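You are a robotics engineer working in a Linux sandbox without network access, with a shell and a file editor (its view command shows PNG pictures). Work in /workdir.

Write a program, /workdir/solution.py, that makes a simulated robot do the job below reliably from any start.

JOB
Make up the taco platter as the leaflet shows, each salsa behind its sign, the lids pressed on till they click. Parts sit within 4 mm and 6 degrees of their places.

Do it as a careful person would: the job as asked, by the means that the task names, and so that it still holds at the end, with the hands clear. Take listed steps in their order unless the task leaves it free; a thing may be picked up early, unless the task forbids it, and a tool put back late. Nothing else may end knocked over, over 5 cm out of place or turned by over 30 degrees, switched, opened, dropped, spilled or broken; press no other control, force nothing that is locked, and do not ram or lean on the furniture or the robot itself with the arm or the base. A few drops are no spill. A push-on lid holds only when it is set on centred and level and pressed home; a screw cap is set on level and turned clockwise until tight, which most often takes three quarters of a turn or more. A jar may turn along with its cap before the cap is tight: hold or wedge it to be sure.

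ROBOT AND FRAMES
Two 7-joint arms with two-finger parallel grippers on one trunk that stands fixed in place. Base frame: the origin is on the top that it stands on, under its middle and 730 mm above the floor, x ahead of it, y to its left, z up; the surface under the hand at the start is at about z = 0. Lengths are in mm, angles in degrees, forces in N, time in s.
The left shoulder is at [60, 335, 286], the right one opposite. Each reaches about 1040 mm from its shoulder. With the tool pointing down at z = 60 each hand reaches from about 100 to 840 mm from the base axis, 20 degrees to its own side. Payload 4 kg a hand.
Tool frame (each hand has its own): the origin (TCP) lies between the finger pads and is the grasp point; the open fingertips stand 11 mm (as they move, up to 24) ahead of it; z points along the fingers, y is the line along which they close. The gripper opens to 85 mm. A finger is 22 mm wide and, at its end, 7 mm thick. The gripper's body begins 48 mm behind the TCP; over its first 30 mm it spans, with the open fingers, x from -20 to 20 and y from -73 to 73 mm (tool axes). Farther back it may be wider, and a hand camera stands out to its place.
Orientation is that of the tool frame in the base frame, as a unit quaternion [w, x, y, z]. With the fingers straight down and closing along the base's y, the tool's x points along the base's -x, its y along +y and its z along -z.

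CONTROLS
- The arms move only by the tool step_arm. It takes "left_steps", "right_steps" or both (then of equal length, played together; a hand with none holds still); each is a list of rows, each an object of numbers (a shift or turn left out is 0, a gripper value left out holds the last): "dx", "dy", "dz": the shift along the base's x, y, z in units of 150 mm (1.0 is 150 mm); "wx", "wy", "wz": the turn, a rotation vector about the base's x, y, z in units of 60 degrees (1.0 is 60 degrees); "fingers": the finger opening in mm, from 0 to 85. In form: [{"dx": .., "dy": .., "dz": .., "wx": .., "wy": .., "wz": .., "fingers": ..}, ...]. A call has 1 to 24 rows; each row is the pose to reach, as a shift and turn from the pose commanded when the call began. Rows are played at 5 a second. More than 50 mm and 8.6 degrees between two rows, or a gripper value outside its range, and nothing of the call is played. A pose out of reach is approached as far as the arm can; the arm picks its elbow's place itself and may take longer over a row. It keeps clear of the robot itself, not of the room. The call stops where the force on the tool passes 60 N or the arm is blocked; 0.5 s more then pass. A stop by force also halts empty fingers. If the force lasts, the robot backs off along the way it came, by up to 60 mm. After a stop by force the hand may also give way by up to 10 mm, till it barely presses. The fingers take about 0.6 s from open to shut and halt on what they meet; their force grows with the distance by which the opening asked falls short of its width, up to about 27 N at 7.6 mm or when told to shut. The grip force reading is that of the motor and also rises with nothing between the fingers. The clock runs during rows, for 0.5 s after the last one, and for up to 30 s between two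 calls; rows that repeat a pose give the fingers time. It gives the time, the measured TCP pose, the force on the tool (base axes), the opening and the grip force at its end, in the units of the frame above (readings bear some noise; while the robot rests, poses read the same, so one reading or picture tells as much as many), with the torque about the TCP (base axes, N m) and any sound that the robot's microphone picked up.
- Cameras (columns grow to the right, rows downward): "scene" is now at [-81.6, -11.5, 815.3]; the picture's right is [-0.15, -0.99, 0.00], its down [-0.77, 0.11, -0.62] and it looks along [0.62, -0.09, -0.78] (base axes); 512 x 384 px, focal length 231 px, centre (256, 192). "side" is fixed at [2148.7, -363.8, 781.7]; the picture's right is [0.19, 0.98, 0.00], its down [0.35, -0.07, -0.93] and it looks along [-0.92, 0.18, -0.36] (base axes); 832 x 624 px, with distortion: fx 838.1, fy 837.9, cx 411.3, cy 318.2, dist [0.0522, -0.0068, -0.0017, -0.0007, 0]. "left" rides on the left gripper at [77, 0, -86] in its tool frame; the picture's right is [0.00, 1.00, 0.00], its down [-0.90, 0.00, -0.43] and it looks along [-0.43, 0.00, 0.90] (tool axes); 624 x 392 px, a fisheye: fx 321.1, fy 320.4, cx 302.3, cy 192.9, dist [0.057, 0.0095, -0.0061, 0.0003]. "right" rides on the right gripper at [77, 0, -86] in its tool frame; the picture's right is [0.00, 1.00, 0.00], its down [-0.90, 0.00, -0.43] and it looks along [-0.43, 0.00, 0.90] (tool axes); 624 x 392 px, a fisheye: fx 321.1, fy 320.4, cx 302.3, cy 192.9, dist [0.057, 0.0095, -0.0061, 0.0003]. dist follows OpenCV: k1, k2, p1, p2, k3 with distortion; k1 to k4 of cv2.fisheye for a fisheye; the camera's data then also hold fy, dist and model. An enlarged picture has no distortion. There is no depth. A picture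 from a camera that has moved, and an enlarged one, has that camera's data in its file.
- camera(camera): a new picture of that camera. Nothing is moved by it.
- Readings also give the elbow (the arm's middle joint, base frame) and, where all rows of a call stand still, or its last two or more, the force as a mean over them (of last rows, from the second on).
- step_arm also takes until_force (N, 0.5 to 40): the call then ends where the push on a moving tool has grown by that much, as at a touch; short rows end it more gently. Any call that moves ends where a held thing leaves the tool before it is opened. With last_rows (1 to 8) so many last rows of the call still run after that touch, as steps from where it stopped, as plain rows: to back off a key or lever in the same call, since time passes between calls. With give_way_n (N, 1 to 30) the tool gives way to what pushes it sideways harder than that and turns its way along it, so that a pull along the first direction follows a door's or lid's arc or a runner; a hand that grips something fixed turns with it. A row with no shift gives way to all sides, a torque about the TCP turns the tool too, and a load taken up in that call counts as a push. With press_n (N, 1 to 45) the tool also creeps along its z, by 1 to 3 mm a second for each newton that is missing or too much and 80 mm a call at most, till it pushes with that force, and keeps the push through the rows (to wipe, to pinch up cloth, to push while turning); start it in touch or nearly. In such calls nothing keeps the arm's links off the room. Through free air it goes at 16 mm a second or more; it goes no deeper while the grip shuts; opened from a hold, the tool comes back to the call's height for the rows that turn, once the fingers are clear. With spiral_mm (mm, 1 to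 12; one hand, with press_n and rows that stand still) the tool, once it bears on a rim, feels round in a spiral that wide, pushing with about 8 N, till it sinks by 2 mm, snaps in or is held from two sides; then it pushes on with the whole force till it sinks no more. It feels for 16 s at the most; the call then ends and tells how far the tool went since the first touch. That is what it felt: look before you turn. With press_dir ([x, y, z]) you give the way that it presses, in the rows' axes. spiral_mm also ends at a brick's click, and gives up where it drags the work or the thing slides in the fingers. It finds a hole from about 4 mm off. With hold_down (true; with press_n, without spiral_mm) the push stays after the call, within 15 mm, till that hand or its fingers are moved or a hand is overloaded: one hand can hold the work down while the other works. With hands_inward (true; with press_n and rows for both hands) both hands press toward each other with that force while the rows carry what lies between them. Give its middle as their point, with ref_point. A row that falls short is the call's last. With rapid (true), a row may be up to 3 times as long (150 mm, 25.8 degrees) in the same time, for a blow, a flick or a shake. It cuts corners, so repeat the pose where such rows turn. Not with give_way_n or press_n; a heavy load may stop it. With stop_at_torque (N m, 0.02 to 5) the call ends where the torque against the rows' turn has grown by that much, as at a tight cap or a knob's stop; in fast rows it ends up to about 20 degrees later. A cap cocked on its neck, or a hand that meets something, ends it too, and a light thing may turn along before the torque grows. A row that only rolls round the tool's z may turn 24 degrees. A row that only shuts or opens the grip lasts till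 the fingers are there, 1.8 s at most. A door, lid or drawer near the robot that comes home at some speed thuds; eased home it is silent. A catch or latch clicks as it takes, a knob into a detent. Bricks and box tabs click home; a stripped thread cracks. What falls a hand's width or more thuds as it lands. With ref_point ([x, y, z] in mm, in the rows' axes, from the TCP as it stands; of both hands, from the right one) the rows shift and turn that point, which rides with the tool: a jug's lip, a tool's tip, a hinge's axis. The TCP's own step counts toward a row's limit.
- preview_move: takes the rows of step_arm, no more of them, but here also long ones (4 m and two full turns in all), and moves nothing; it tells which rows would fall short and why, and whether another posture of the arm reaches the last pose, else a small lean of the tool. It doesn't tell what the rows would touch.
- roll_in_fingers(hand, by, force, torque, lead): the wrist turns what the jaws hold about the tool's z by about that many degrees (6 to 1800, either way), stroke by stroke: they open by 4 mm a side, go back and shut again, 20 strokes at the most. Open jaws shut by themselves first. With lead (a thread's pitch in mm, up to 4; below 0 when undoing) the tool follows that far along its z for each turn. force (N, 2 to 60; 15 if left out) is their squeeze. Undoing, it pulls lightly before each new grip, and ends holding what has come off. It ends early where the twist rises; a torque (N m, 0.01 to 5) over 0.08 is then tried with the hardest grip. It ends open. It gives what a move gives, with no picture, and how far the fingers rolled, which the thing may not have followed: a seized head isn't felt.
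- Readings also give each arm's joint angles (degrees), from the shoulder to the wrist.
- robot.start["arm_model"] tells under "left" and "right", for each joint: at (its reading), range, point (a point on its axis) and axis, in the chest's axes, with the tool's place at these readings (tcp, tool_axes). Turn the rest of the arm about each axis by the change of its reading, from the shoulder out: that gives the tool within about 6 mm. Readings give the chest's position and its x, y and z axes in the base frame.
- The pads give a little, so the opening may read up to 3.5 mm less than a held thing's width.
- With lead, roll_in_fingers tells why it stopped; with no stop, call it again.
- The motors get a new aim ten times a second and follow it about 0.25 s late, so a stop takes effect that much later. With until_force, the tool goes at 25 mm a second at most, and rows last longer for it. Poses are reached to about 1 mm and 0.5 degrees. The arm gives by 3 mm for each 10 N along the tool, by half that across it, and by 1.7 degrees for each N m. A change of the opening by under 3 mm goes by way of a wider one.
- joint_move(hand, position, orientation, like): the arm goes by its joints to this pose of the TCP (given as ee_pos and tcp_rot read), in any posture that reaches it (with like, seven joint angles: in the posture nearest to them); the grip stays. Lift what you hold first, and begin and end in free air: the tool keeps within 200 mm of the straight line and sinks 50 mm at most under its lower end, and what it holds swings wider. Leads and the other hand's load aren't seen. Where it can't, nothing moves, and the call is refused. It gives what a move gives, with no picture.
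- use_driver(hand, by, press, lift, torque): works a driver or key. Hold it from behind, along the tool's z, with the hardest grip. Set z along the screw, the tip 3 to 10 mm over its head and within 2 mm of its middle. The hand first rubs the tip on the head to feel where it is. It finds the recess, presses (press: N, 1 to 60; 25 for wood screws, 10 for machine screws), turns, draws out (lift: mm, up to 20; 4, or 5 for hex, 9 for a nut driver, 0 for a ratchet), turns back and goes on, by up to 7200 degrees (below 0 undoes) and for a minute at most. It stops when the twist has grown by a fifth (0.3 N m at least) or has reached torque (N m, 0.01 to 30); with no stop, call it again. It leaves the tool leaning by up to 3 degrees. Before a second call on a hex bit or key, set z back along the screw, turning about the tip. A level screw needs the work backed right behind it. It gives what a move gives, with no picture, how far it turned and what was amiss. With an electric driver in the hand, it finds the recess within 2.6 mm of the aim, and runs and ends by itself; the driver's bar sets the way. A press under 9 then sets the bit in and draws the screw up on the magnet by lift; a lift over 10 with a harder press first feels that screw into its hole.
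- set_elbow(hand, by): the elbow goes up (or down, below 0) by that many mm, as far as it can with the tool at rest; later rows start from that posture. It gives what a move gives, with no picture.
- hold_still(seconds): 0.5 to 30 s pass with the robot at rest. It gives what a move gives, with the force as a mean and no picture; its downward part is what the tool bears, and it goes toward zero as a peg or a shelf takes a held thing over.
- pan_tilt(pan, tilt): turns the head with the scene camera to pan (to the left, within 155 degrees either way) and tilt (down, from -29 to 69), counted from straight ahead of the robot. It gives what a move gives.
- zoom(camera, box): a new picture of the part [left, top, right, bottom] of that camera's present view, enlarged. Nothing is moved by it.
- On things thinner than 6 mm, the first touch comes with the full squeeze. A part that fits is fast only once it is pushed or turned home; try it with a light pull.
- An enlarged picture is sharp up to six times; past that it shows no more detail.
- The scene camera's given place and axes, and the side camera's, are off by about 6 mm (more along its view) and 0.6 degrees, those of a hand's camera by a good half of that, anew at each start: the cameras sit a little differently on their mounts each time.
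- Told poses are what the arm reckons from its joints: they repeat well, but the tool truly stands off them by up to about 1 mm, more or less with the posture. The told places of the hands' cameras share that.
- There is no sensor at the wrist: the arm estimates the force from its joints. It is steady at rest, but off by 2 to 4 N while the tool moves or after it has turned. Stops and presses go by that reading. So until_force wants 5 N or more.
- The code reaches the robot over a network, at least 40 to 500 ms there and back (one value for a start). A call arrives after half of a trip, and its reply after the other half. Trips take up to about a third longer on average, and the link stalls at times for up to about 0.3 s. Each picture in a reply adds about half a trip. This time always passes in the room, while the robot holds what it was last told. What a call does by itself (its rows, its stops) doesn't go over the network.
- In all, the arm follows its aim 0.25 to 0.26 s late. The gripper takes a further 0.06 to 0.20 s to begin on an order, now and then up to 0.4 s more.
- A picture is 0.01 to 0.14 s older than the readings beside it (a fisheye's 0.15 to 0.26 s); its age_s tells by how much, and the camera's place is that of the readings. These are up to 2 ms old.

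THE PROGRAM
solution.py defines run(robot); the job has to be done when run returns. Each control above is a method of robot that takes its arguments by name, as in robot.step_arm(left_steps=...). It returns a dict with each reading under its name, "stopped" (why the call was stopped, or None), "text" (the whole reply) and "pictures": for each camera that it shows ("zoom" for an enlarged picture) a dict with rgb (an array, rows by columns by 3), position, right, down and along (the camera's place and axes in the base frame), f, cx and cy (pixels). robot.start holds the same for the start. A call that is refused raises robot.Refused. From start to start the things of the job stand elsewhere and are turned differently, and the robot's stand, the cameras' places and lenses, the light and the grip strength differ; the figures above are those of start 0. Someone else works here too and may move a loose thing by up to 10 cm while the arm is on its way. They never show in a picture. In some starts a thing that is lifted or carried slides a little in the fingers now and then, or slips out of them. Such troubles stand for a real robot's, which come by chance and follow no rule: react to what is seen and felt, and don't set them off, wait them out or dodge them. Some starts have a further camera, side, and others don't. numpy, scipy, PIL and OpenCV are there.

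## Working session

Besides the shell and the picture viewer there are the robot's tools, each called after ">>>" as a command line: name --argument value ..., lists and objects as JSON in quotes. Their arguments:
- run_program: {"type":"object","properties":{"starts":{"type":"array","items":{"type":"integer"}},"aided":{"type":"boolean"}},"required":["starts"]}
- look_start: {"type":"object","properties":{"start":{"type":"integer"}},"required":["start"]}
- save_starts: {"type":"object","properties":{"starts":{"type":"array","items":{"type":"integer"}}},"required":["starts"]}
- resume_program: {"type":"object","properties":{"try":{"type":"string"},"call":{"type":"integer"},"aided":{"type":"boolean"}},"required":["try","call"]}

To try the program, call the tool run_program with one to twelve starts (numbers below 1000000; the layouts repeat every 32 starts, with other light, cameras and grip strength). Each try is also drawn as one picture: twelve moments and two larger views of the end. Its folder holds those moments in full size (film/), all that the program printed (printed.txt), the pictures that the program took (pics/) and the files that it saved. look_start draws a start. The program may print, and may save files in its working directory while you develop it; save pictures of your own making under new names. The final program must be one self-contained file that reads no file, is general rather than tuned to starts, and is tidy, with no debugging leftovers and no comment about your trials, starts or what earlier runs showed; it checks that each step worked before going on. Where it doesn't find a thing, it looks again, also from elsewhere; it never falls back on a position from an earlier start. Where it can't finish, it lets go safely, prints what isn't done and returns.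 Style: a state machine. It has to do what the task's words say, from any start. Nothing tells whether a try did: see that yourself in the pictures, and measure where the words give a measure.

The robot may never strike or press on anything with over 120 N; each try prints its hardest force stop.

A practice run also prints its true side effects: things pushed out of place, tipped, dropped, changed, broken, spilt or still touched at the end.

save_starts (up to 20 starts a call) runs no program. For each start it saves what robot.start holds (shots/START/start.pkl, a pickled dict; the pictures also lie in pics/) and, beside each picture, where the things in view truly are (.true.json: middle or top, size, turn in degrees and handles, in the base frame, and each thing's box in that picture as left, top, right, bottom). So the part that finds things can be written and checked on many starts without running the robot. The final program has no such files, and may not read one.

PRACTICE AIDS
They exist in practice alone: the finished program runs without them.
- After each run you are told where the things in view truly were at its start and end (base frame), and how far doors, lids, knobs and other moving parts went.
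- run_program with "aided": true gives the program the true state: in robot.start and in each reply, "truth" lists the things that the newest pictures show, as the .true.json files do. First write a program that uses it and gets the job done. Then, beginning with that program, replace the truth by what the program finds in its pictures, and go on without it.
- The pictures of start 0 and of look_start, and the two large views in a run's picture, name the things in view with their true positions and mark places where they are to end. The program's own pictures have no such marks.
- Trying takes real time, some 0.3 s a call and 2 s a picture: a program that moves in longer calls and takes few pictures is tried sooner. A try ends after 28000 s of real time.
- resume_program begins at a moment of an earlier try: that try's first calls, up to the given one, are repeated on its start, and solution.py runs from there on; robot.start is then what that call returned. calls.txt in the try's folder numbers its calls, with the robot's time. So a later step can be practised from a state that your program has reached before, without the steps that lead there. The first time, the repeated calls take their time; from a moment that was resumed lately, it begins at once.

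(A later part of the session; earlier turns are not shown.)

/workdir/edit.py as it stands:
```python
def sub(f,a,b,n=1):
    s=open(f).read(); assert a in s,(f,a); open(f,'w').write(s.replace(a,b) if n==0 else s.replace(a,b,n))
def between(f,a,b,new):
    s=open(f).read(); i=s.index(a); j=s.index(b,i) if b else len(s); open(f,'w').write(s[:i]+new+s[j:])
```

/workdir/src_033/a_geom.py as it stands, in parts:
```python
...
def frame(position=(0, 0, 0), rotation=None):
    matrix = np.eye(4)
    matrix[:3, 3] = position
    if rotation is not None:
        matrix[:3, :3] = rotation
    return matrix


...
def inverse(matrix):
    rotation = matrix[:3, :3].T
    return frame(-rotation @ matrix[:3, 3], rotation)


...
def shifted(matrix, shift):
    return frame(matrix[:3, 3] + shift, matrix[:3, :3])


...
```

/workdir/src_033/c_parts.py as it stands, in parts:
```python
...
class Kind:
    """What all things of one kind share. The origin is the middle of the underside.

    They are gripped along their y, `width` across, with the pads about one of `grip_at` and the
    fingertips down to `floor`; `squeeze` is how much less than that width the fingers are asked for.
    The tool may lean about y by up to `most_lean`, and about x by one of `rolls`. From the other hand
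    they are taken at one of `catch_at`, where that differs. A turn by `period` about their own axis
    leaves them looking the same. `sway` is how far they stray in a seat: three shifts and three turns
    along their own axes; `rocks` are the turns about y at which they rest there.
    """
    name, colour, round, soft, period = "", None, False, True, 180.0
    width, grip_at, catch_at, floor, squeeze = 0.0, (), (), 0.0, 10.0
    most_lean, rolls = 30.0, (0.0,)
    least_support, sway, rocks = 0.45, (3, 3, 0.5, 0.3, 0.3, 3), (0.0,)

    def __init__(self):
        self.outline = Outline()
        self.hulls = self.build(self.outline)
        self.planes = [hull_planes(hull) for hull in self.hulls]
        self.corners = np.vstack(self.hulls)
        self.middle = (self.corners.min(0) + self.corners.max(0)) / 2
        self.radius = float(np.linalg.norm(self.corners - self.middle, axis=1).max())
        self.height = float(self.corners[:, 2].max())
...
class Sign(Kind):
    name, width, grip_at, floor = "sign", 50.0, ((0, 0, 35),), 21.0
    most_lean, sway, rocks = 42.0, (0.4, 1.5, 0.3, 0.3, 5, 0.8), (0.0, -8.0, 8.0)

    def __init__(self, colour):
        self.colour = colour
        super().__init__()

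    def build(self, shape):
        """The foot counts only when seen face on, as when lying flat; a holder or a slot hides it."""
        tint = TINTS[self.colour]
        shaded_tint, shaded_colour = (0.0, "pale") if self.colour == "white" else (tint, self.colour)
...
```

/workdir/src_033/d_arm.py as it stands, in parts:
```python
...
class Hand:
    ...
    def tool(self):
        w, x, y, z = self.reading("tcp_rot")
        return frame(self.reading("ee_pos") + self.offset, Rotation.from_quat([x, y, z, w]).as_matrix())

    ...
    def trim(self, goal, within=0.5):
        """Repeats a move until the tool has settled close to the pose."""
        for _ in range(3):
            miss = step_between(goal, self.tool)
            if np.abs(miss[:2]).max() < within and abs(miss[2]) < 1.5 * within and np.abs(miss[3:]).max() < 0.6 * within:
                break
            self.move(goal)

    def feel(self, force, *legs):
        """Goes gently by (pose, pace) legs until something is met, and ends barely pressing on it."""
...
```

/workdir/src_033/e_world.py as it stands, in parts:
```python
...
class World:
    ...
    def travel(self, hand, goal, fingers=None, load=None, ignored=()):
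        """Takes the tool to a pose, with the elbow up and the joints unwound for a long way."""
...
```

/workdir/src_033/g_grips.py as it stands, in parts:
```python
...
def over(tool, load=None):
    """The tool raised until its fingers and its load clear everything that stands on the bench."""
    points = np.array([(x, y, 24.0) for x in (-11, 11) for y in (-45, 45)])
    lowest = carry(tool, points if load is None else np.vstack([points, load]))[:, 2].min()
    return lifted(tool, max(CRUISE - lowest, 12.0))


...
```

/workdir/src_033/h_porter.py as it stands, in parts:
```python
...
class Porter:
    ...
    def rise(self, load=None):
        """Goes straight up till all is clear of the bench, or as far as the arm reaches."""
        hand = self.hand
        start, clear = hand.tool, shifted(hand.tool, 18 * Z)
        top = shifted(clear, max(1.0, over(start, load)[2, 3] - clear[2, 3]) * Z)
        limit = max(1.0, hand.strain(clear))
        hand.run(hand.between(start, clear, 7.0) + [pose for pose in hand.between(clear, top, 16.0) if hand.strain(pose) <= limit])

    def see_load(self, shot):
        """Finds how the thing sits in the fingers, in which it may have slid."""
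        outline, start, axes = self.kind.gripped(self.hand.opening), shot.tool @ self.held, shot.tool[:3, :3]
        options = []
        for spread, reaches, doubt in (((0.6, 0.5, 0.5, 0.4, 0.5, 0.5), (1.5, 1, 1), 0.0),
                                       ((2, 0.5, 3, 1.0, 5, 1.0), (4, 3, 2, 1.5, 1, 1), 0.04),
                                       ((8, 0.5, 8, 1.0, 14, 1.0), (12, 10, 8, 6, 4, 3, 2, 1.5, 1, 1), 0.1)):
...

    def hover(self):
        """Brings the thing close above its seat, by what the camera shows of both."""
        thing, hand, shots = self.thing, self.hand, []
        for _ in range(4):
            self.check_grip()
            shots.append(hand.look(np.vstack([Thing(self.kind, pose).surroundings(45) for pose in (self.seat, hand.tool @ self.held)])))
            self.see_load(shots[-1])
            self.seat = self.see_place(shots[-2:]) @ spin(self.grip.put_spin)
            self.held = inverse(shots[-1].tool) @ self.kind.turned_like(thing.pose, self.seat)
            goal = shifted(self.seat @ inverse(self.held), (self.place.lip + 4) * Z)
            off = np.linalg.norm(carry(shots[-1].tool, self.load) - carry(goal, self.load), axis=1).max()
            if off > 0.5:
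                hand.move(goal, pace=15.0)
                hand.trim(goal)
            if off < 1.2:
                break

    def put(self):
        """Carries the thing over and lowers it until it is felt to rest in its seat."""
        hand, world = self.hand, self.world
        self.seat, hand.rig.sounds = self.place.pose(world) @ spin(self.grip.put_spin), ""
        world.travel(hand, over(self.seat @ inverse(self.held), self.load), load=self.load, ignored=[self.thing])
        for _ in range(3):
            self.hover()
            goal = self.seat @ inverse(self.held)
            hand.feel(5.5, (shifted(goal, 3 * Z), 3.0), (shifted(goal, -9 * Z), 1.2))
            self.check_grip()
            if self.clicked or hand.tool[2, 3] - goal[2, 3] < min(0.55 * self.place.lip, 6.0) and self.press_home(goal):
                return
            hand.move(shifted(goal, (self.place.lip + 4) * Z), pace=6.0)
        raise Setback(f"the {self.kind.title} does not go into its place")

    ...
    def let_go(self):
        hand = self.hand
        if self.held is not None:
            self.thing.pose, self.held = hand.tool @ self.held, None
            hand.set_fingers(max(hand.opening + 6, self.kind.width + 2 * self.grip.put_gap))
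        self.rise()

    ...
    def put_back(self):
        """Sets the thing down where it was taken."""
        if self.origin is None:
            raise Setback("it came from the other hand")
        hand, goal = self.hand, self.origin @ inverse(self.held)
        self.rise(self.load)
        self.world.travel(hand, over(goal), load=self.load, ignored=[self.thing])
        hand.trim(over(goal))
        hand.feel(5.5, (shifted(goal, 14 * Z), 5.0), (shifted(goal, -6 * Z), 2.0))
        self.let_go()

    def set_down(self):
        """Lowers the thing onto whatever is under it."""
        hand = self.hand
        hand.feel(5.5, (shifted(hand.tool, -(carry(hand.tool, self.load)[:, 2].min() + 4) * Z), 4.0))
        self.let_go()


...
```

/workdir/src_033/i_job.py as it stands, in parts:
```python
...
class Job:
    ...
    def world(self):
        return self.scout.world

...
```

```bash
cd /workdir && cat edit.py && cat > /tmp/ed.py <<'EOF'
import sys; sys.path.insert(0,'/workdir')
from edit import *
EOF
cat src/b_vision.py
```

```text
def sub(f,a,b,n=1):
    s=open(f).read(); assert a in s,(f,a); open(f,'w').write(s.replace(a,b) if n==0 else s.replace(a,b,n))
def between(f,a,b,new):
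    s=open(f).read(); i=s.index(a); j=s.index(b,i) if b else len(s); open(f,'w').write(s[:i]+new+s[j:])


# ---------------------------------------------------------------- pictures and edge models

class Shot:
    """One picture with its camera. `mount` corrects the camera's told place."""

    def __init__(self, picture, mount=None, gains=1.0):
        self.rgb = np.asarray(picture["rgb"], np.float32) * np.float32(gains)
        self.ceiling = 240 * np.float32(gains)
        axes = np.column_stack([picture["right"], picture["down"], picture["along"]])
        self.told = frame(picture["position"], Rotation.from_matrix(axes).as_matrix())
        self.mount = np.eye(4) if mount is None else mount
        self.focal = np.array([picture["f"], picture.get("fy", picture["f"])], float)
        self.centre = np.array([picture["cx"], picture["cy"]], float) - 0.5
        self.fisheye = np.array(picture["dist"], float) if picture.get("model") == "fisheye" else None
        self.size = np.array(self.rgb.shape[1::-1])
        self.blinds = []
        self._blurred = {}

    @property
    def camera(self):
        return self.told @ self.mount

    def pixels(self, local):
        """Pixels of points given in the camera's own frame."""
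        if self.fisheye is None:
            flat = local[..., :2] / np.maximum(local[..., 2:], 1.0)
        else:
            radius = np.hypot(local[..., 0], local[..., 1]) + 1e-9
            theta = np.arctan2(radius, local[..., 2])
            theta = theta * np.polyval(np.r_[self.fisheye[::-1], 1.0], np.minimum(theta, 1.3) ** 2)
            flat = local[..., :2] * (theta / radius)[..., None]
        return flat * self.focal + self.centre

    def project(self, points):
        return self.pixels(carry(inverse(self.camera), points))

    def rays(self, pixels):
        flat = (np.asarray(pixels, float) - self.centre) / self.focal
        if self.fisheye is not None:
            bent = np.linalg.norm(flat, axis=-1, keepdims=True) + 1e-9
            theta = bent
            for _ in range(6):
                theta = bent / np.polyval(np.r_[self.fisheye[::-1], 1.0], theta ** 2)
            flat = flat * np.tan(theta) / bent
        local = np.concatenate([flat, np.ones_like(flat[..., :1])], -1)
        return unit(local) @ self.camera[:3, :3].T

    def on_level(self, pixels, height):
        rays, eye = self.rays(pixels), self.camera[:3, 3]
        return eye + rays * ((height - eye[2]) / np.minimum(rays[..., 2:], -1e-3))

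    def burnt(self, rgb):
        """Which of the picture's colours have a channel at the camera's limit."""
        return np.any(rgb >= self.ceiling, axis=-1)

    def holds(self, pixels, margin=3):
        return np.all((pixels >= margin) & (pixels <= self.size - 1 - margin), axis=-1)

    def sample(self, pixels, blur=0.0):
        blur = 0.0 if blur < 0.5 else 2.0 ** (round(2 * np.log2(blur)) / 2)
        if blur not in self._blurred:
            self._blurred[blur] = cv2.GaussianBlur(self.rgb, (0, 0), blur) if blur else self.rgb
        grid = np.asarray(pixels, np.float32).reshape(len(pixels), -1, 2)
        colours = cv2.remap(self._blurred[blur], grid, None, cv2.INTER_LINEAR, borderMode=cv2.BORDER_REPLICATE)
        return colours.reshape(pixels.shape[:-1] + (3,))


def hidden_by(planes, eye, points, slack=0.3):
    """Which points lie behind a convex solid, given as outward planes, as seen from the eye."""
    at_eye = planes[:, :3] @ eye + planes[:, 3] + slack
    slope = (points - eye) @ planes[:, :3].T
    crossing = -at_eye / np.where(np.abs(slope) < 1e-9, 1e-9, slope)
    enter = np.where(slope < 0, crossing, 0.0).max(axis=1)
    leave = np.where(slope >= 0, crossing, 1.0).min(axis=1)
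    return enter < leave


def hull_planes(points):
    return np.unique(ConvexHull(points).equations.round(5), axis=0)


EITHER, BOTH, ONE = range(3)
ARM_PLAY = 0.9


class Outline:
    """Points on the edges of a rigid thing, each with the two faces that meet there.

    A `tint` is a colour weighting that is greater on the `inward` side of the edge; without one any
    contrast counts. An edge shows while EITHER face is toward the eye, or as its `rule` says: while
    BOTH are, or just ONE as on a silhouette. It can be counted on only while the line of sight is at
    least `faint` degrees off the thing's z.
    """
    FIELDS = ("point", "along", "face_a", "face_b", "inward", "tint", "rule", "faint")

    def __init__(self):
        for name in self.FIELDS:
            setattr(self, name, np.zeros((0, 3)))
        self.solids, self.patches, self.origin = [], [], np.eye(4)

    def add(self, point, along, face_a=Z, face_b=None, inward=0.0, tint=0.0, rule=EITHER, faint=0.0):
        face_b = face_a if face_b is None else face_b
        for name, value in zip(self.FIELDS, (point, unit(along), face_a, face_b, inward, tint, rule, faint)):
            setattr(self, name, np.vstack([getattr(self, name), np.broadcast_to(value, np.shape(point))]))

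    def line(self, start, end, count, *faces, **looks):
        start, end = np.array(start, float), np.array(end, float)
        steps = (np.arange(count)[:, None] + 0.75) / (count + 0.5)
        self.add(start + steps * (end - start), end - start, *faces, **looks)

    def circle(self, centre, radius, count, face=Z, wall=None, inward=(-1, 0), **looks):
        """A level circle; `wall`, the normal of the second face at it, and `inward` are (radial, upward)."""
        out = spokes(count)
        wall = None if wall is None else wall[0] * out + wall[1] * Z
        self.add(centre + radius * out, np.cross(Z, out), face, wall, inward[0] * out + inward[1] * Z, **looks)

    def lathe(self, profile, centre=(0, 0, 0), sides=48, **looks):
        """The silhouette of a body of revolution; the profile runs upward as (radius, height)."""
        out, half = spokes(sides), 180.0 / sides
        for (r0, z0), (r1, z1) in zip(profile, profile[1:]):
            normal = unit((z1 - z0) * out - (r1 - r0) * Z)
            self.add(centre + (r0 + r1) / 2 * out + (z0 + z1) / 2 * Z, (r1 - r0) * out + (z1 - z0) * Z,
                     normal @ turn(Z, half), normal @ turn(Z, -half), inward=-normal, rule=ONE, **looks)

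    def solid(self, corners):
        self.solids.append(hull_planes(np.array(corners, float)))

    def patch(self, points, face, colour):
        """Points of a face that should show in the named colour: the shorter its normal, the more squarely it must be seen.

        A normal of zero shows from all sides.
        """
        self.patches.append((np.array(points, float), np.array(face, float), colour))

    def coloured(self, eye):
        """The points of each patch that face an eye given in the thing's own frame, with their colour."""
        return [(points[unit(eye - points) @ face >= 0.15 * face.any()], colour) for points, face, colour in self.patches]

    def move(self, matrix):
        self.point, self.origin = carry(matrix, self.point), matrix
        for name in ("along", "face_a", "face_b", "inward"):
            setattr(self, name, getattr(self, name) @ matrix[:3, :3].T)
        self.solids = [planes @ inverse(matrix) for planes in self.solids]
        self.patches = [(carry(matrix, points), matrix[:3, :3] @ face, colour) for points, face, colour in self.patches]

    def squashed(self, factor):
        """The same outline, narrower along y."""
        shape = copy.copy(self)
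        shape.point = self.point * (1, factor, 1)
        return shape

    def distinct(self, eye, index):
        return abs(unit(eye - self.origin[:3, 3]) @ self.origin[:3, 2]) <= np.cos(np.radians(self.faint[index, 0]))

    def showing(self, eye):
        """Indices of the edge points that face an eye given in the thing's own frame."""
        sight = unit(eye - self.point)
        a, b = np.sum(sight * self.face_a, 1), np.sum(sight * self.face_b, 1)
        shown = np.choose(self.rule[:, 0].astype(int), (np.maximum(a, b) > 0.08, np.minimum(a, b) > 0, a * b < 0))
        shown &= np.abs(np.sum(sight * self.along, 1)) < 0.96
        index = np.flatnonzero(shown)
        for planes in self.solids:
            index = index[~hidden_by(planes, eye, self.point[index])]
        return index


def spokes(count):
    angles = (np.arange(count) + 0.5) * 2 * np.pi / count
    return np.column_stack([np.cos(angles), np.sin(angles), np.zeros(count)])


def find_edges(shot, outline, pose, reach):
    """Looks across each visible edge point, `reach` mm either way, for the edge in the picture.

    Returns the points' indices, the pixels found, the normals scaled from pixels to mm, and the
    contrast at each.
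    """
    camera = shot.camera
    index = outline.showing(carry(inverse(pose), camera[:3, 3]))
    world = carry(pose, outline.point[index])
    keep = unblocked(shot, world)
    index, world = index[keep], world[keep]
    if len(index) == 0:
        return index, np.zeros((0, 2)), np.zeros((0, 2)), np.zeros(0)
    rotation = pose[:3, :3].T
    pixels = shot.project(world)
    tangent = unit(shot.project(world + 0.1 * outline.along[index] @ rotation) - pixels)
    normal = tangent @ np.array([[0, 1.0], [-1.0, 0]])
    inward = shot.project(world + 0.1 * outline.inward[index] @ rotation) - pixels
    normal *= np.where(np.sum(inward * normal, 1) < 0, -1.0, 1.0)[:, None]
    across = unit(np.cross(world - camera[:3, 3], outline.along[index] @ rotation))
    scale = np.abs(np.sum((shot.project(world + 0.1 * across) - pixels) * normal, 1)) * 10 + 1e-3
    step = max(0.7, reach * np.median(scale) / 12)
    offsets = np.arange(-15, 16) * step
    grid = (pixels[:, None, None] + offsets[:, None, None] * normal[:, None, None]
            + np.arange(-2, 3)[:, None] * max(step, 1.3) * tangent[:, None, None])
    profile = shot.sample(grid, max(0.6 * step, 0.7)).mean(axis=2)
    lag = 2 if step < 1.0 else 1
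    slope = (profile[:, 2 + lag:29 + lag] - profile[:, 2 - lag:29 - lag]) * (3.0 / (2 * lag * min(step, 1.5)))
    tint = outline.tint[index]
    contrast = np.where(np.any(tint != 0, axis=1)[:, None], np.einsum("nlc,nc->nl", slope, tint),
                        np.linalg.norm(slope, axis=2) / np.sqrt(3))
    middle = contrast[:, 1:-1]
    peak = (middle >= contrast[:, :-2]) & (middle > contrast[:, 2:]) & (middle > 0)
    distance = offsets[3:-3] / np.maximum(reach * scale, 2.5)[:, None]
    merit = np.sqrt(np.maximum(middle, 0)) * peak * np.exp(-distance ** 2)
    best = np.argmax(merit, axis=1) + 1
    rows = np.arange(len(index))
    before, at, after = (contrast[rows, best + k] for k in (-1, 0, 1))
    fraction = np.clip(0.5 * (after - before) / np.maximum(2 * at - before - after, 1e-6), -0.5, 0.5)
    found = pixels + normal * (offsets[best + 2] + fraction * step)[:, None]
    return index, found, normal / scale[:, None], np.where(merit.max(axis=1) > 0, at, 0.0)


def unblocked(shot, points):
    """Which points of the room are inside the picture and not behind anything known."""
    free = shot.holds(shot.project(points), 5)
    for planes in shot.blinds:
        free &= ~hidden_by(planes, shot.camera[:3, 3], points)
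    return free


def fit(outline, shots, start, spread, reaches, axes=np.eye(3), mount_spread=()):
    """Refines a pose until the outline lies on the pictures' edges.

    `spread` is how far it may stray from `start`: three shifts and three turns along `axes`. With a
    `mount_spread` the camera mount that the shots share is refined as well. The arm stands a little
    off its reading in each posture, so all shots but the last may see the thing slightly shifted.
    """
    sigma = np.array([*spread, *mount_spread] + [ARM_PLAY] * 2 * (len(shots) - 1), float)
    first_mount, first_play = shots[0].mount.copy(), 6 + len(mount_spread)

    def poses_of(values):
        pose = frame(start[:3, 3] + axes @ values[:3], turn(axes @ values[3:6], 1.0) @ start[:3, :3])
        return [shifted(pose, (x, y, 0)) for x, y in values[first_play:].reshape(-1, 2)] + [pose]

    def mount_of(values):
        return first_mount @ nudge(values[6:12])

    def gaps(values, matches):
        parts = []
        for shot, pose, (index, found, normal, _) in zip(shots, poses_of(values), matches):
            camera = shot.told @ mount_of(values) if mount_spread else shot.camera
            parts.append(np.sum((shot.pixels(carry(inverse(camera) @ pose, outline.point[index])) - found) * normal, 1))
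        return np.concatenate(parts)

    values = np.zeros(len(sigma))
    for reach in reaches:
        matches = [find_edges(shot, outline, pose, reach) for shot, pose in zip(shots, poses_of(values))]
        contrast = np.concatenate([match[3] for match in matches])
        if len(contrast) < 8:
            break
        gap = gaps(values, matches)
        slopes = np.column_stack([(gaps(values + 0.02 * unit_step, matches) - gap) / 0.02
                                  for unit_step in np.eye(len(sigma))])
        cut = max(0.3, 0.4 * reach)
        change = np.zeros(len(sigma))
        for round_ in range(7):
            wide = cut * (2.0 if round_ < 2 else 1.0)
            weight = contrast ** 2 / (contrast ** 2 + 64) / (1 + ((gap + slopes @ change) / wide) ** 2) ** 2
            weight /= (2 * cut) ** 2
            change = -np.linalg.solve(slopes.T @ (slopes * weight[:, None]) + np.diag(sigma ** -2),
                                      slopes.T @ (weight * gap) + values / sigma ** 2)
        values = values + change
        if mount_spread:
            shots[0].mount[:] = mount_of(values)
    return poses_of(values)[-1]


def edge_support(outline, shots, pose):
    """The share of the visible edge points that lie on an edge in the pictures, and their number.

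    Edges of each direction weigh about the same, so that one long line does not make a match.
    Overexposed faces bleed over their edges, which are therefore allowed more play.
    """
    hits, weights = [], []
    poses = [fit(outline, [shot], pose, (ARM_PLAY, ARM_PLAY, 0.01, 0.01, 0.01, 0.01), (3, 2, 1.2)) for shot in shots[:-1]] + [pose]
    for shot, pose in zip(shots, poses):
        matches = find_edges(shot, outline, pose, 1.5)
        sure = outline.distinct(carry(inverse(pose), shot.camera[:3, 3]), matches[0])
        index, found, normal, contrast = (part[sure] for part in matches)
        gap = np.abs(np.sum((shot.project(carry(pose, outline.point[index])) - found) * normal, 1))
        tolerance = np.maximum(0.6, 1.1 * np.linalg.norm(normal, axis=1))
        if len(index):
            beside = found[:, None] + unit(normal)[:, None] * np.array([[-3.0], [3.0]])
            tolerance *= 1 + 0.7 * shot.burnt(shot.sample(beside)).any(axis=1)
        hits.extend(np.exp(-(gap / tolerance) ** 4) * contrast ** 2 / (contrast ** 2 + 36))
        weights.extend(1 / (8 + ((unit(normal) @ unit(normal).T) ** 8).sum(1)))
    return (float(np.average(hits, weights=weights)) if hits else 0.0), len(hits)


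# Each colour as boxes of hue (degrees), saturation and value, with the mat's grey at 0.5.
COLOURS = {
    "red": [((-25, 13), (0.25, 1), (0.1, 3)), ((-25, 10), (0.14, 1), (0.7, 3))],
    "orange": [((17, 42), (0.6, 1), (0.3, 3)), ((22, 38), (0.38, 1), (0.62, 3)), ((15, 34), (0.2, 1), (0.8, 3))],
    "green": [((77, 130), (0.25, 1), (0.1, 3)), ((77, 130), (0.15, 1), (0.65, 3))],
    "white": [((-180, 180), (0, 0.22), (0.58, 3))],
    "glare": [((-180, 180), (0, 0.2), (0.8, 3))],
    "pale": [((-180, 180), (0, 0.3), (0.25, 3))],
    "black": [((-180, 180), (0, 0.3), (0, 0.42))],
    "wood": [((10, 32), (0.2, 0.8), (0.2, 0.85))],
    "lime": [((56, 77), (0.25, 0.75), (0.35, 3))],
    "shell": [((28, 60), (0.14, 0.6), (0.25, 3))],
    "filling": [((-20, 125), (0.25, 1), (0, 3))],
}


def has_colour(rgb, name):
    hsv = cv2.cvtColor(np.float32(rgb).reshape(1, -1, 3) / 255, cv2.COLOR_RGB2HSV)[0]
    hsv[:, 0] = wrapped(hsv[:, 0])
    inside = [np.all((hsv >= low) & (hsv <= high), axis=1) for low, high in np.array(COLOURS[name]).transpose(0, 2, 1)]
    return np.any(inside, axis=0).reshape(np.shape(rgb)[:-1])


def colour_support(outline, shots, pose):
    """The share of the visible patch points that have their colour, glare counting little; 1 where none shows."""
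    hits, weights = [], []
    for shot in shots:
        for points, colour in outline.coloured(carry(inverse(pose), shot.camera[:3, 3])):
            world = carry(pose, points)
            world = world[unblocked(shot, world)] if len(world) else world
            if len(world):
                rgb = shot.sample(shot.project(world), 1.0)
                hit = has_colour(rgb, colour)
                hits.extend(hit)
                weights.extend(np.where(~hit & (has_colour(rgb, "glare") | shot.burnt(rgb)), 0.15, 1.0))
    return float(np.average(hits, weights=weights)) if hits else 1.0


class Plan:
    """A picture redrawn from straight above on a level, for searching it with an outline."""
    CELL = 3
    BINS = 16

    def __init__(self, shot, centre, half, level):
        self.shot, self.low, self.level, self.eye = shot, centre[:2] - half, level, shot.camera[:3, 3]
        self.cells = np.ceil(np.full(2, 2.0) * half / self.CELL).astype(int)
        x, y = np.meshgrid(*(self.low[k] + np.arange(self.cells[k] * self.CELL) - 1 for k in (0, 1)), indexing="ij")
        pixels = shot.project(np.stack([x, y, np.full_like(x, level)], -1))
        fineness = shot.focal[0] / (self.eye[2] - level)
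        self.rgb = cv2.GaussianBlur(shot.sample(pixels, 0.4 * fineness), (0, 0), 0.8)
        self.seen = shot.holds(pixels)
        self._strength = {}

    def strength(self, tint):
        """For each direction of an edge's normal, how clearly each cell holds such an edge."""
        if tint not in self._strength:
            grey = self.rgb @ np.float32(tint if any(tint) else (1 / 3, 1 / 3, 1 / 3))
            gx, gy = (cv2.Sobel(grey, cv2.CV_32F, k, 1 - k) / 8 for k in (0, 1))
            size = np.hypot(gx, gy) + 1e-6
            weight = self.seen * size / (size + 3.0)
            maps = []
            for direction in spokes(self.BINS) @ turn(Z, 180 / self.BINS):
                match = (gx * np.float32(direction[0]) + gy * np.float32(direction[1])) / size
                maps.append(self.pooled(cv2.pow(np.maximum(match, 0) if any(tint) else np.abs(match), 8) * weight))
            maps = np.array(maps)
            self._strength[tint] = maps - 0.6 * np.roll(maps, self.BINS // 4, axis=0)
        return self._strength[tint]

    def pooled(self, fine):
        return cv2.resize(cv2.dilate(np.float32(fine), np.ones((4, 4), np.uint8)), tuple(self.cells[::-1]),
                          interpolation=cv2.INTER_AREA)

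    def evidence(self, cue, point, pad, maps):
        """For each cell, how well a cue shows at a point offset from it: a colour's name, or (tint, direction)."""
        rise = 8 * round(point[2] / 8)
        if cue in COLOURS and cue not in maps:
            maps[cue] = self.pooled(has_colour(self.rgb, cue) & self.seen)
        if (cue, rise) not in maps:
            flat = maps[cue] if cue in COLOURS else self.strength(cue[0])[cue[1]]
            scale = (self.eye[2] - self.level) / (self.eye[2] - self.level - rise)
            nadir = ((self.eye[:2] - self.low) / self.CELL)[::-1]
            warp = np.column_stack([scale * np.eye(2), nadir * (1 - scale) - pad * scale])
            maps[cue, rise] = cv2.warpAffine(flat, warp, tuple(self.cells[::-1] + 2 * pad),
                                             flags=cv2.INTER_LINEAR | cv2.WARP_INVERSE_MAP)
        i, j = np.round(point[:2] / self.CELL).astype(int) + pad
        return maps[cue, rise][i:i + self.cells[0], j:j + self.cells[1]]

    def scores(self, outline, attitudes):
        """For each cell, the best score of an outline there and the attitude that has it."""
        pad = int(np.linalg.norm(outline.point, axis=1).max() / self.CELL) + 12
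        best, choice, maps = np.full(self.cells, -1.0, np.float32), np.zeros(self.cells, int), {}
        for number, attitude in enumerate(attitudes):
            eye = carry(inverse(attitude), 2000 * Z)
            index = outline.showing(eye)
            index = index[outline.distinct(eye, index)]
            index = index[np.linspace(0, len(index) - 1, min(len(index), 110)).astype(int)]
            normals = np.cross(Z, outline.along[index] @ attitude[:3, :3].T)
            normals[np.sum(normals * (outline.inward[index] @ attitude[:3, :3].T), 1) < 0] *= -1
            bins = np.round(np.arctan2(normals[:, 1], normals[:, 0]) * self.BINS / (2 * np.pi)).astype(int) % self.BINS
            edges = list(zip(zip(map(tuple, outline.tint[index]), bins), carry(attitude, outline.point[index])))
            colours = [(colour, point) for points, colour in outline.coloured(eye) for point in carry(attitude, points)]
            total = sum(self.evidence(cue, point, pad, maps) for cue, point in edges) / len(edges)
            if colours:
                total *= 0.2 + 0.8 * sum(self.evidence(cue, point, pad, maps) for cue, point in colours) / len(colours)
            choice[total > best] = number
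            best = np.maximum(best, total)
        return best, choice

    def search(self, outline, attitudes, apart):
        """Yields (score, shot, pose) for the likeliest places of an outline in attitudes that rest on z = 0."""
        best, choice = self.scores(outline, attitudes)
        least = max(0.06, 0.3 * best.max())
        while best.max() > least:
            cell = np.array(np.unravel_index(np.argmax(best), best.shape))
            place = np.r_[self.low + cell * self.CELL, self.level]
            yield best.max(), self.shot, shifted(attitudes[choice[tuple(cell)]], place)
            cv2.circle(best, (int(cell[1]), int(cell[0])), int(apart / self.CELL), -1.0, -1)
```

```bash
cd /workdir && python - <<'EOF'
from edit import *
sub('src/c_parts.py','''    along their own axes; `rocks` are the turns about y at which they rest there.
''','''    along their own axes; `rocks` are the turns about y at which they rest there, and `gropes` the
    shifts along x by which they are felt into it.
''')
sub('src/c_parts.py','''    least_support, sway, rocks = 0.45, (3, 3, 0.5, 0.3, 0.3, 3), (0.0,)
''','''    least_support, sway, rocks, gropes = 0.45, (3, 3, 0.5, 0.3, 0.3, 3), (0.0,), (0.0,)
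''')
sub('src/c_parts.py','''    most_lean, sway, rocks = 42.0, (0.4, 1.5, 0.3, 0.3, 5, 0.8), (0.0, -8.0, 8.0)
''','''    most_lean, sway = 42.0, (0.4, 1.5, 0.3, 0.3, 5, 0.8)
    rocks, gropes = (0.0, -8.0, 8.0), (0.0, 1.3, -1.3, 2.6, -2.6)
''')
sub('src/h_porter.py','''    def hover(self):
        """Brings the thing close above its seat, by what the camera shows of both."""''','''    def tool_for(self, seat, across=0.0):
        """The tool's pose when the thing is in a seat, or a little beside it."""
        return seat @ frame(across * X) @ inverse(self.held)

    def hover(self, across):
        """Brings the thing close above its seat, by what the camera shows of both."""''')
sub('src/h_porter.py','''goal = shifted(self.seat @ inverse(self.held), (self.place.lip + 4) * Z)
            off =''','''goal = shifted(self.tool_for(self.seat, across), (self.place.lip + 4) * Z)
            off =''')
sub('src/h_porter.py','''        world.travel(hand, over(self.seat @ inverse(self.held), self.load), load=self.load, ignored=[self.thing])
        for _ in range(3):
            self.hover()
            goal = self.seat @ inverse(self.held)
''','''        world.travel(hand, over(self.tool_for(self.seat), self.load), load=self.load, ignored=[self.thing])
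        for across in self.kind.gropes + (0.0, 0.0):
            self.hover(across)
            goal = self.tool_for(self.seat, across)
''')
between('src/h_porter.py','        hand, goal = self.hand, self.origin @ inverse(self.held)','    def set_down','''        hand = self.hand
        self.rise(self.load)
        for goal in [self.tool_for(self.origin, across) for across in self.kind.gropes]:
            self.world.travel(hand, over(goal), load=self.load, ignored=[self.thing])
            hand.trim(over(goal))
            hand.feel(5.5, (shifted(goal, 14 * Z), 5.0), (shifted(goal, -6 * Z), 2.0))
            if hand.tool[2, 3] - goal[2, 3] < 6 or not self.holding:
                break
            self.rise()
        self.let_go()

''')
EOF
sed -n '/def put_back/,/def set_down/p' src/h_porter.py
```

```text
    def put_back(self):
        """Sets the thing down where it was taken."""
        if self.origin is None:
            raise Setback("it came from the other hand")
        hand = self.hand
        self.rise(self.load)
        for goal in [self.tool_for(self.origin, across) for across in self.kind.gropes]:
            self.world.travel(hand, over(goal), load=self.load, ignored=[self.thing])
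            hand.trim(over(goal))
            hand.feel(5.5, (shifted(goal, 14 * Z), 5.0), (shifted(goal, -6 * Z), 2.0))
            if hand.tool[2, 3] - goal[2, 3] < 6 or not self.holding:
                break
            self.rise()
        self.let_go()

    def set_down(self):
```

```bash
cd /workdir && python - <<'EOF'
from edit import *
between('src/h_porter.py','        hand = self.hand\n        self.rise(self.load)\n        for goal in','    def set_down','''        hand = self.hand
        for goal in [self.tool_for(self.origin, across) for across in self.kind.gropes]:
            self.rise(self.load)
            self.world.travel(hand, over(goal), load=self.load, ignored=[self.thing])
            hand.trim(over(goal))
            hand.feel(5.5, (shifted(goal, 14 * Z), 5.0), (shifted(goal, -6 * Z), 2.0))
            if hand.tool[2, 3] - goal[2, 3] < 6 or not self.holding:
                break
        self.let_go()

''')
EOF
python build.py && cp solution.py final_034.py && python -m pyflakes solution.py 2>&1 | head; grep -n "open(\|pickle\|dbg" solution.py | head
```

```text
2337 lines
python3.13: No module named pyflakes
```

>>> run_program --starts '[111,113,115,117,118,120]' --aided false

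```text
start 111: the program ran to its end; ended at 823 s after 488 calls; force stops 0; side effects: none; picture: runs/034_start111/film.png
truly, at the start (base frame, mm): serving board middle [615.0, -75.0, 28.0], turned 90.0 degrees; steel taco rack middle [446.0, -420.0, 28.0], turned -13.0 degrees; black salsa rail middle [430.0, -75.0, 19.0], turned 90.0 degrees; beef taco middle [640.0, -572.0, 26.0], turned 114.0 degrees; beef taco middle [655.0, -395.0, 38.0], turned 90.0 degrees; beef taco middle [655.0, -315.0, 38.0], turned 90.0 degrees; lime half middle [728.0, -468.0, 24.0], turned 68.0 degrees; lime half middle [511.0, -551.0, 15.0], turned 170.0 degrees; red salsa cup middle [336.0, 236.0, 21.0], turned 171.0 degrees; red salsa sign middle [600.0, 340.0, 34.0], turned 90.0 degrees; green salsa cup middle [690.0, 160.0, 33.0], turned 90.0 degrees; green salsa sign middle [450.0, 340.0, 34.0], turned 90.0 degrees; orange salsa cup middle [666.0, 417.0, 21.0], turned 111.0 degrees; orange salsa sign middle [675.0, 340.0, 34.0], turned 90.0 degrees; white salsa cup middle [668.0, 232.0, 33.0], turned -13.0 degrees; white salsa sign middle [525.0, 340.0, 34.0], turned 90.0 degrees
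truly, at the end (base frame, mm): serving board middle [615.0, -75.0, 28.0], turned 90.0 degrees; steel taco rack middle [567.0, -118.0, 44.0], turned -90.0 degrees; black salsa rail middle [668.0, -75.0, 35.0], turned 90.0 degrees; beef taco middle [567.0, -184.0, 57.0], turned 90.0 degrees; beef taco middle [567.0, -118.0, 57.0], turned 90.0 degrees; beef taco middle [567.0, -51.0, 57.0], turned 90.0 degrees; lime half middle [597.0, 53.0, 40.0], turned 112.0 degrees; lime half middle [534.0, 54.0, 40.0], turned 48.0 degrees; red salsa cup middle [668.0, -186.0, 49.0], turned 111.0 degrees; red salsa sign middle [714.0, -186.0, 50.0], turned 90.0 degrees; green salsa cup middle [669.0, -114.0, 49.0], turned 75.0 degrees; green salsa sign middle [715.0, -112.0, 50.0], turned -90.0 degrees; orange salsa cup middle [668.0, -39.0, 49.0], turned 4.0 degrees; orange salsa sign middle [715.0, -38.0, 50.0], turned 90.0 degrees; white salsa cup middle [668.0, 36.0, 49.0], turned -28.0 degrees; white salsa sign middle [715.0, 36.0, 50.0], turned 90.0 degrees
Setback in TAKE: the fingers met something at the rail.
The green sign is off its place and is set anew.
The platter is made up.

start 113: the program ran to its end; ended at 943 s after 524 calls; force stops 0; side effects: none; picture: runs/034_start113/film.png
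truly, at the start (base frame, mm): serving board middle [624.0, -44.0, 28.0], turned 90.0 degrees; steel taco rack middle [388.0, -415.0, 28.0], turned -64.0 degrees; black salsa rail middle [439.0, -45.0, 19.0], turned 90.0 degrees; beef taco middle [667.0, -532.0, 33.0], turned -44.0 degrees; beef taco middle [666.0, -364.0, 38.0], turned 90.0 degrees; beef taco middle [666.0, -284.0, 38.0], turned 90.0 degrees; lime half middle [561.0, -472.0, 24.0], turned 147.0 degrees; lime half middle [541.0, -350.0, 24.0], turned 90.0 degrees; red salsa cup middle [613.0, 191.0, 33.0], turned 90.0 degrees; red salsa sign middle [607.0, 371.0, 34.0], turned 90.0 degrees; green salsa cup middle [706.0, 203.0, 33.0], turned 173.0 degrees; green salsa sign middle [457.0, 370.0, 34.0], turned 90.0 degrees; orange salsa cup middle [612.0, 279.0, 33.0], turned 90.0 degrees; orange salsa sign middle [682.0, 371.0, 34.0], turned 90.0 degrees; white salsa cup middle [729.0, 280.0, 33.0], turned 81.0 degrees; white salsa sign middle [532.0, 370.0, 34.0], turned 90.0 degrees
truly, at the end (base frame, mm): serving board middle [624.0, -44.0, 28.0], turned 90.0 degrees; steel taco rack middle [576.0, -87.0, 44.0], turned -90.0 degrees; black salsa rail middle [677.0, -44.0, 35.0], turned 90.0 degrees; beef taco middle [577.0, -154.0, 57.0], turned -90.0 degrees; beef taco middle [575.0, -87.0, 57.0], turned 91.0 degrees; beef taco middle [577.0, -20.0, 57.0], turned 91.0 degrees; lime half middle [606.0, 84.0, 40.0], turned -168.0 degrees; lime half middle [544.0, 83.0, 40.0], turned 135.0 degrees; red salsa cup middle [677.0, -155.0, 49.0], turned 60.0 degrees; red salsa sign middle [724.0, -155.0, 50.0], turned 90.0 degrees; green salsa cup middle [678.0, -82.0, 49.0], turned 159.0 degrees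; green salsa sign middle [723.0, -80.0, 50.0], turned -90.0 degrees; orange salsa cup middle [677.0, -8.0, 49.0], turned 61.0 degrees; orange salsa sign middle [724.0, -7.0, 50.0], turned 90.0 degrees; white salsa cup middle [677.0, 67.0, 49.0], turned 49.0 degrees; white salsa sign middle [723.0, 67.0, 50.0], turned 90.0 degrees
Setback in TAKE: the rail is not between the fingers.
Setback in APPROACH: the right arm fell short.
Setback in SEARCH: the right arm fell short.
Setback in APPROACH: the right arm was stopped (stopped in row 6 (right hand): the arm was blocked (forearm on something outside); the commanded pose is now the measured one).
Setback in APPROACH: the right arm was stopped (stopped in row 5 (right hand): the arm was blocked; the commanded pose is now the measured one).
The white sign is off its place and is set anew.
The platter is made up.

start 115: the program ran to its end; ended at 840 s after 493 calls; force stops 0; side effects: none; picture: runs/034_start115/film.png
truly, at the start (base frame, mm): serving board middle [615.0, -75.0, 28.0], turned 90.0 degrees; steel taco rack middle [405.0, -490.0, 28.0], turned 5.0 degrees; black salsa rail middle [430.0, -75.0, 19.0], turned 90.0 degrees; beef taco middle [655.0, -475.0, 38.0], turned 90.0 degrees; beef taco middle [655.0, -395.0, 38.0], turned 90.0 degrees; beef taco middle [655.0, -315.0, 38.0], turned 90.0 degrees; lime half middle [522.0, -355.0, 24.0], turned -168.0 degrees; lime half middle [621.0, -551.0, 16.0], turned -101.0 degrees; red salsa cup middle [588.0, 440.0, 21.0], turned 29.0 degrees; red salsa sign middle [600.0, 340.0, 34.0], turned 90.0 degrees; green salsa cup middle [690.0, 160.0, 33.0], turned 90.0 degrees; green salsa sign middle [450.0, 340.0, 34.0],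 turned 90.0 degrees; orange salsa cup middle [396.0, 378.0, 33.0], turned -129.0 degrees; orange salsa sign middle [675.0, 340.0, 34.0], turned 90.0 degrees; white salsa cup middle [705.0, 419.0, 21.0], turned -78.0 degrees; white salsa sign middle [525.0, 340.0, 34.0], turned 90.0 degrees
truly, at the end (base frame, mm): serving board middle [615.0, -75.0, 28.0], turned 90.0 degrees; steel taco rack middle [567.0, -117.0, 44.0], turned 90.0 degrees; black salsa rail middle [668.0, -75.0, 35.0], turned 90.0 degrees; beef taco middle [566.0, -184.0, 57.0], turned 90.0 degrees; beef taco middle [567.0, -117.0, 57.0], turned 90.0 degrees; beef taco middle [567.0, -51.0, 57.0], turned 90.0 degrees; lime half middle [597.0, 53.0, 40.0], turned -32.0 degrees; lime half middle [534.0, 55.0, 40.0], turned 126.0 degrees; red salsa cup middle [668.0, -186.0, 49.0], turned -91.0 degrees; red salsa sign middle [714.0, -185.0, 50.0], turned 90.0 degrees; green salsa cup middle [669.0, -113.0, 49.0], turned 76.0 degrees; green salsa sign middle [715.0, -112.0, 50.0], turned -90.0 degrees; orange salsa cup middle [669.0, -39.0, 49.0], turned -100.0 degrees; orange salsa sign middle [715.0, -38.0, 50.0], turned 90.0 degrees; white salsa cup middle [668.0, 36.0, 49.0], turned -48.0 degrees; white salsa sign middle [715.0, 37.0, 50.0], turned 90.0 degrees
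Setback in TAKE: the lime is not between the fingers.
The green sign is off its place and is set anew.
The platter is made up.

start 117: the program ran to its end; ended at 914 s after 503 calls; force stops 0; side effects: none; picture: runs/034_start117/film.png
truly, at the start (base frame, mm): serving board middle [617.0, -77.0, 28.0], turned 90.0 degrees; steel taco rack middle [370.0, -445.0, 27.0], turned -103.0 degrees; black salsa rail middle [432.0, -78.0, 19.0], turned 90.0 degrees; beef taco middle [657.0, -477.0, 38.0], turned 90.0 degrees; beef taco middle [657.0, -397.0, 38.0], turned 90.0 degrees; beef taco middle [657.0, -317.0, 38.0], turned 90.0 degrees; lime half middle [613.0, -552.0, 16.0], turned -129.0 degrees; lime half middle [544.0, -306.0, 24.0], turned -95.0 degrees; red salsa cup middle [672.0, 438.0, 21.0], turned 123.0 degrees; red salsa sign middle [601.0, 338.0, 34.0], turned 90.0 degrees; green salsa cup middle [691.0, 158.0, 33.0], turned 90.0 degrees; green salsa sign middle [451.0, 338.0, 34.0], turned 90.0 degrees; orange salsa cup middle [338.0, 291.0, 21.0], turned 13.0 degrees; orange salsa sign middle [676.0, 338.0, 34.0], turned 90.0 degrees; white salsa cup middle [702.0, 263.0, 33.0], turned -123.0 degrees; white salsa sign middle [526.0, 338.0, 34.0], turned 90.0 degrees
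truly, at the end (base frame, mm): serving board middle [617.0, -77.0, 28.0], turned 90.0 degrees; steel taco rack middle [569.0, -119.0, 44.0], turned -90.0 degrees; black salsa rail middle [670.0, -77.0, 35.0], turned 90.0 degrees; beef taco middle [569.0, -186.0, 57.0], turned 90.0 degrees; beef taco middle [568.0, -119.0, 57.0], turned 90.0 degrees; beef taco middle [568.0, -53.0, 57.0], turned 90.0 degrees; lime half middle [536.0, 50.0, 40.0], turned 101.0 degrees; lime half middle [599.0, 51.0, 40.0], turned -65.0 degrees; red salsa cup middle [670.0, -188.0, 49.0], turned 3.0 degrees; red salsa sign middle [717.0, -188.0, 50.0], turned 90.0 degrees; green salsa cup middle [670.0, -115.0, 49.0], turned 75.0 degrees; green salsa sign middle [716.0, -114.0, 50.0], turned -90.0 degrees; orange salsa cup middle [669.0, -39.0, 49.0], turned 118.0 degrees; orange salsa sign middle [716.0, -40.0, 50.0], turned 90.0 degrees; white salsa cup middle [669.0, 35.0, 49.0], turned -153.0 degrees; white salsa sign middle [716.0, 34.0, 50.0], turned 90.0 degrees
The red sign is off its place and is set anew.
The green sign is off its place and is set anew.
The platter is made up.

start 118: the program ran to its end; ended at 725 s after 471 calls; force stops 0; side effects: none; picture: runs/034_start118/film.png
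truly, at the start (base frame, mm): serving board middle [615.0, 25.0, 28.0], turned 90.0 degrees; steel taco rack middle [343.0, -348.0, 26.0], turned 31.0 degrees; black salsa rail middle [430.0, 25.0, 19.0], turned 90.0 degrees; beef taco middle [655.0, -375.0, 38.0], turned 90.0 degrees; beef taco middle [655.0, -295.0, 38.0], turned 90.0 degrees; beef taco middle [655.0, -215.0, 38.0], turned 90.0 degrees; lime half middle [693.0, -461.0, 12.0], turned -161.0 degrees; lime half middle [522.0, -455.0, 12.0], turned 78.0 degrees; red salsa cup middle [605.0, 260.0, 33.0], turned 90.0 degrees; red salsa sign middle [600.0, 440.0, 34.0], turned 90.0 degrees; green salsa cup middle [690.0, 260.0, 33.0], turned 90.0 degrees; green salsa sign middle [450.0, 440.0, 34.0], turned 90.0 degrees; orange salsa cup middle [349.0, 319.0, 21.0], turned 167.0 degrees; orange salsa sign middle [675.0, 440.0, 34.0], turned 90.0 degrees; white salsa cup middle [524.0, 537.0, 21.0], turned -33.0 degrees; white salsa sign middle [525.0, 440.0, 34.0], turned 90.0 degrees
truly, at the end (base frame, mm): serving board middle [615.0, 25.0, 28.0], turned 90.0 degrees; steel taco rack middle [567.0, -16.0, 44.0], turned 90.0 degrees; black salsa rail middle [668.0, 25.0, 35.0], turned 90.0 degrees; beef taco middle [568.0, -83.0, 57.0], turned 90.0 degrees; beef taco middle [568.0, -17.0, 57.0], turned 90.0 degrees; beef taco middle [567.0, 50.0, 57.0], turned 90.0 degrees; lime half middle [535.0, 153.0, 40.0], turned -26.0 degrees; lime half middle [596.0, 153.0, 40.0], turned -147.0 degrees; red salsa cup middle [669.0, -86.0, 49.0], turned 74.0 degrees; red salsa sign middle [715.0, -86.0, 50.0], turned 90.0 degrees; green salsa cup middle [669.0, -12.0, 49.0], turned 60.0 degrees; green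 salsa sign middle [715.0, -12.0, 50.0], turned 90.0 degrees; orange salsa cup middle [669.0, 61.0, 49.0], turned -103.0 degrees; orange salsa sign middle [715.0, 62.0, 50.0], turned 90.0 degrees; white salsa cup middle [669.0, 136.0, 49.0], turned -78.0 degrees; white salsa sign middle [715.0, 136.0, 50.0], turned 90.0 degrees
Setback in APPROACH: the white cup is not seen where it was.
The platter is made up.

start 120: the program ran to its end; ended at 913 s after 525 calls; force stops 0; side effects: none; picture: runs/034_start120/film.png
truly, at the start (base frame, mm): serving board middle [665.0, 25.0, 28.0], turned 90.0 degrees; steel taco rack middle [490.0, -344.0, 28.0], turned 90.0 degrees; black salsa rail middle [480.0, 25.0, 19.0], turned 90.0 degrees; beef taco middle [708.0, -464.0, 34.0], turned 148.0 degrees; beef taco middle [705.0, -295.0, 38.0], turned 90.0 degrees; beef taco middle [705.0, -215.0, 38.0], turned 90.0 degrees; lime half middle [596.0, -458.0, 12.0], turned -17.0 degrees; lime half middle [392.0, -341.0, 12.0], turned -72.0 degrees; red salsa cup middle [655.0, 260.0, 33.0], turned 90.0 degrees; red salsa sign middle [650.0, 440.0, 34.0], turned 90.0 degrees; green salsa cup middle [740.0, 260.0, 33.0], turned 90.0 degrees; green salsa sign middle [500.0, 440.0, 34.0], turned 90.0 degrees; orange salsa cup middle [524.0, 535.0, 21.0], turned -132.0 degrees; orange salsa sign middle [725.0, 440.0, 34.0], turned 90.0 degrees; white salsa cup middle [680.0, 539.0, 21.0], turned 159.0 degrees; white salsa sign middle [575.0, 440.0, 34.0], turned 90.0 degrees
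truly, at the end (base frame, mm): serving board middle [665.0, 25.0, 28.0], turned 90.0 degrees; steel taco rack middle [617.0, -17.0, 44.0], turned 90.0 degrees; black salsa rail middle [718.0, 25.0, 35.0], turned 90.0 degrees; beef taco middle [618.0, -83.0, 57.0], turned 90.0 degrees; beef taco middle [617.0, -16.0, 57.0], turned 90.0 degrees; beef taco middle [616.0, 50.0, 57.0], turned 90.0 degrees; lime half middle [585.0, 153.0, 40.0], turned 119.0 degrees; lime half middle [647.0, 153.0, 40.0], turned 63.0 degrees; red salsa cup middle [719.0, -86.0, 49.0], turned 60.0 degrees; red salsa sign middle [765.0, -86.0, 50.0], turned 90.0 degrees; green salsa cup middle [719.0, -12.0, 49.0], turned 60.0 degrees; green salsa sign middle [765.0, -11.0, 50.0], turned 90.0 degrees; orange salsa cup middle [718.0, 63.0, 49.0], turned 18.0 degrees; orange salsa sign middle [764.0, 63.0, 50.0], turned 90.0 degrees; white salsa cup middle [719.0, 138.0, 49.0], turned 99.0 degrees; white salsa sign middle [765.0, 136.0, 50.0], turned 90.0 degrees
Setback in APPROACH: the left arm fell short.
Setback in PUT: the left arm was stopped (stopped in row 11 (left hand): the held thing left the tool; the commanded pose is now the measured one).
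The platter is made up.
```

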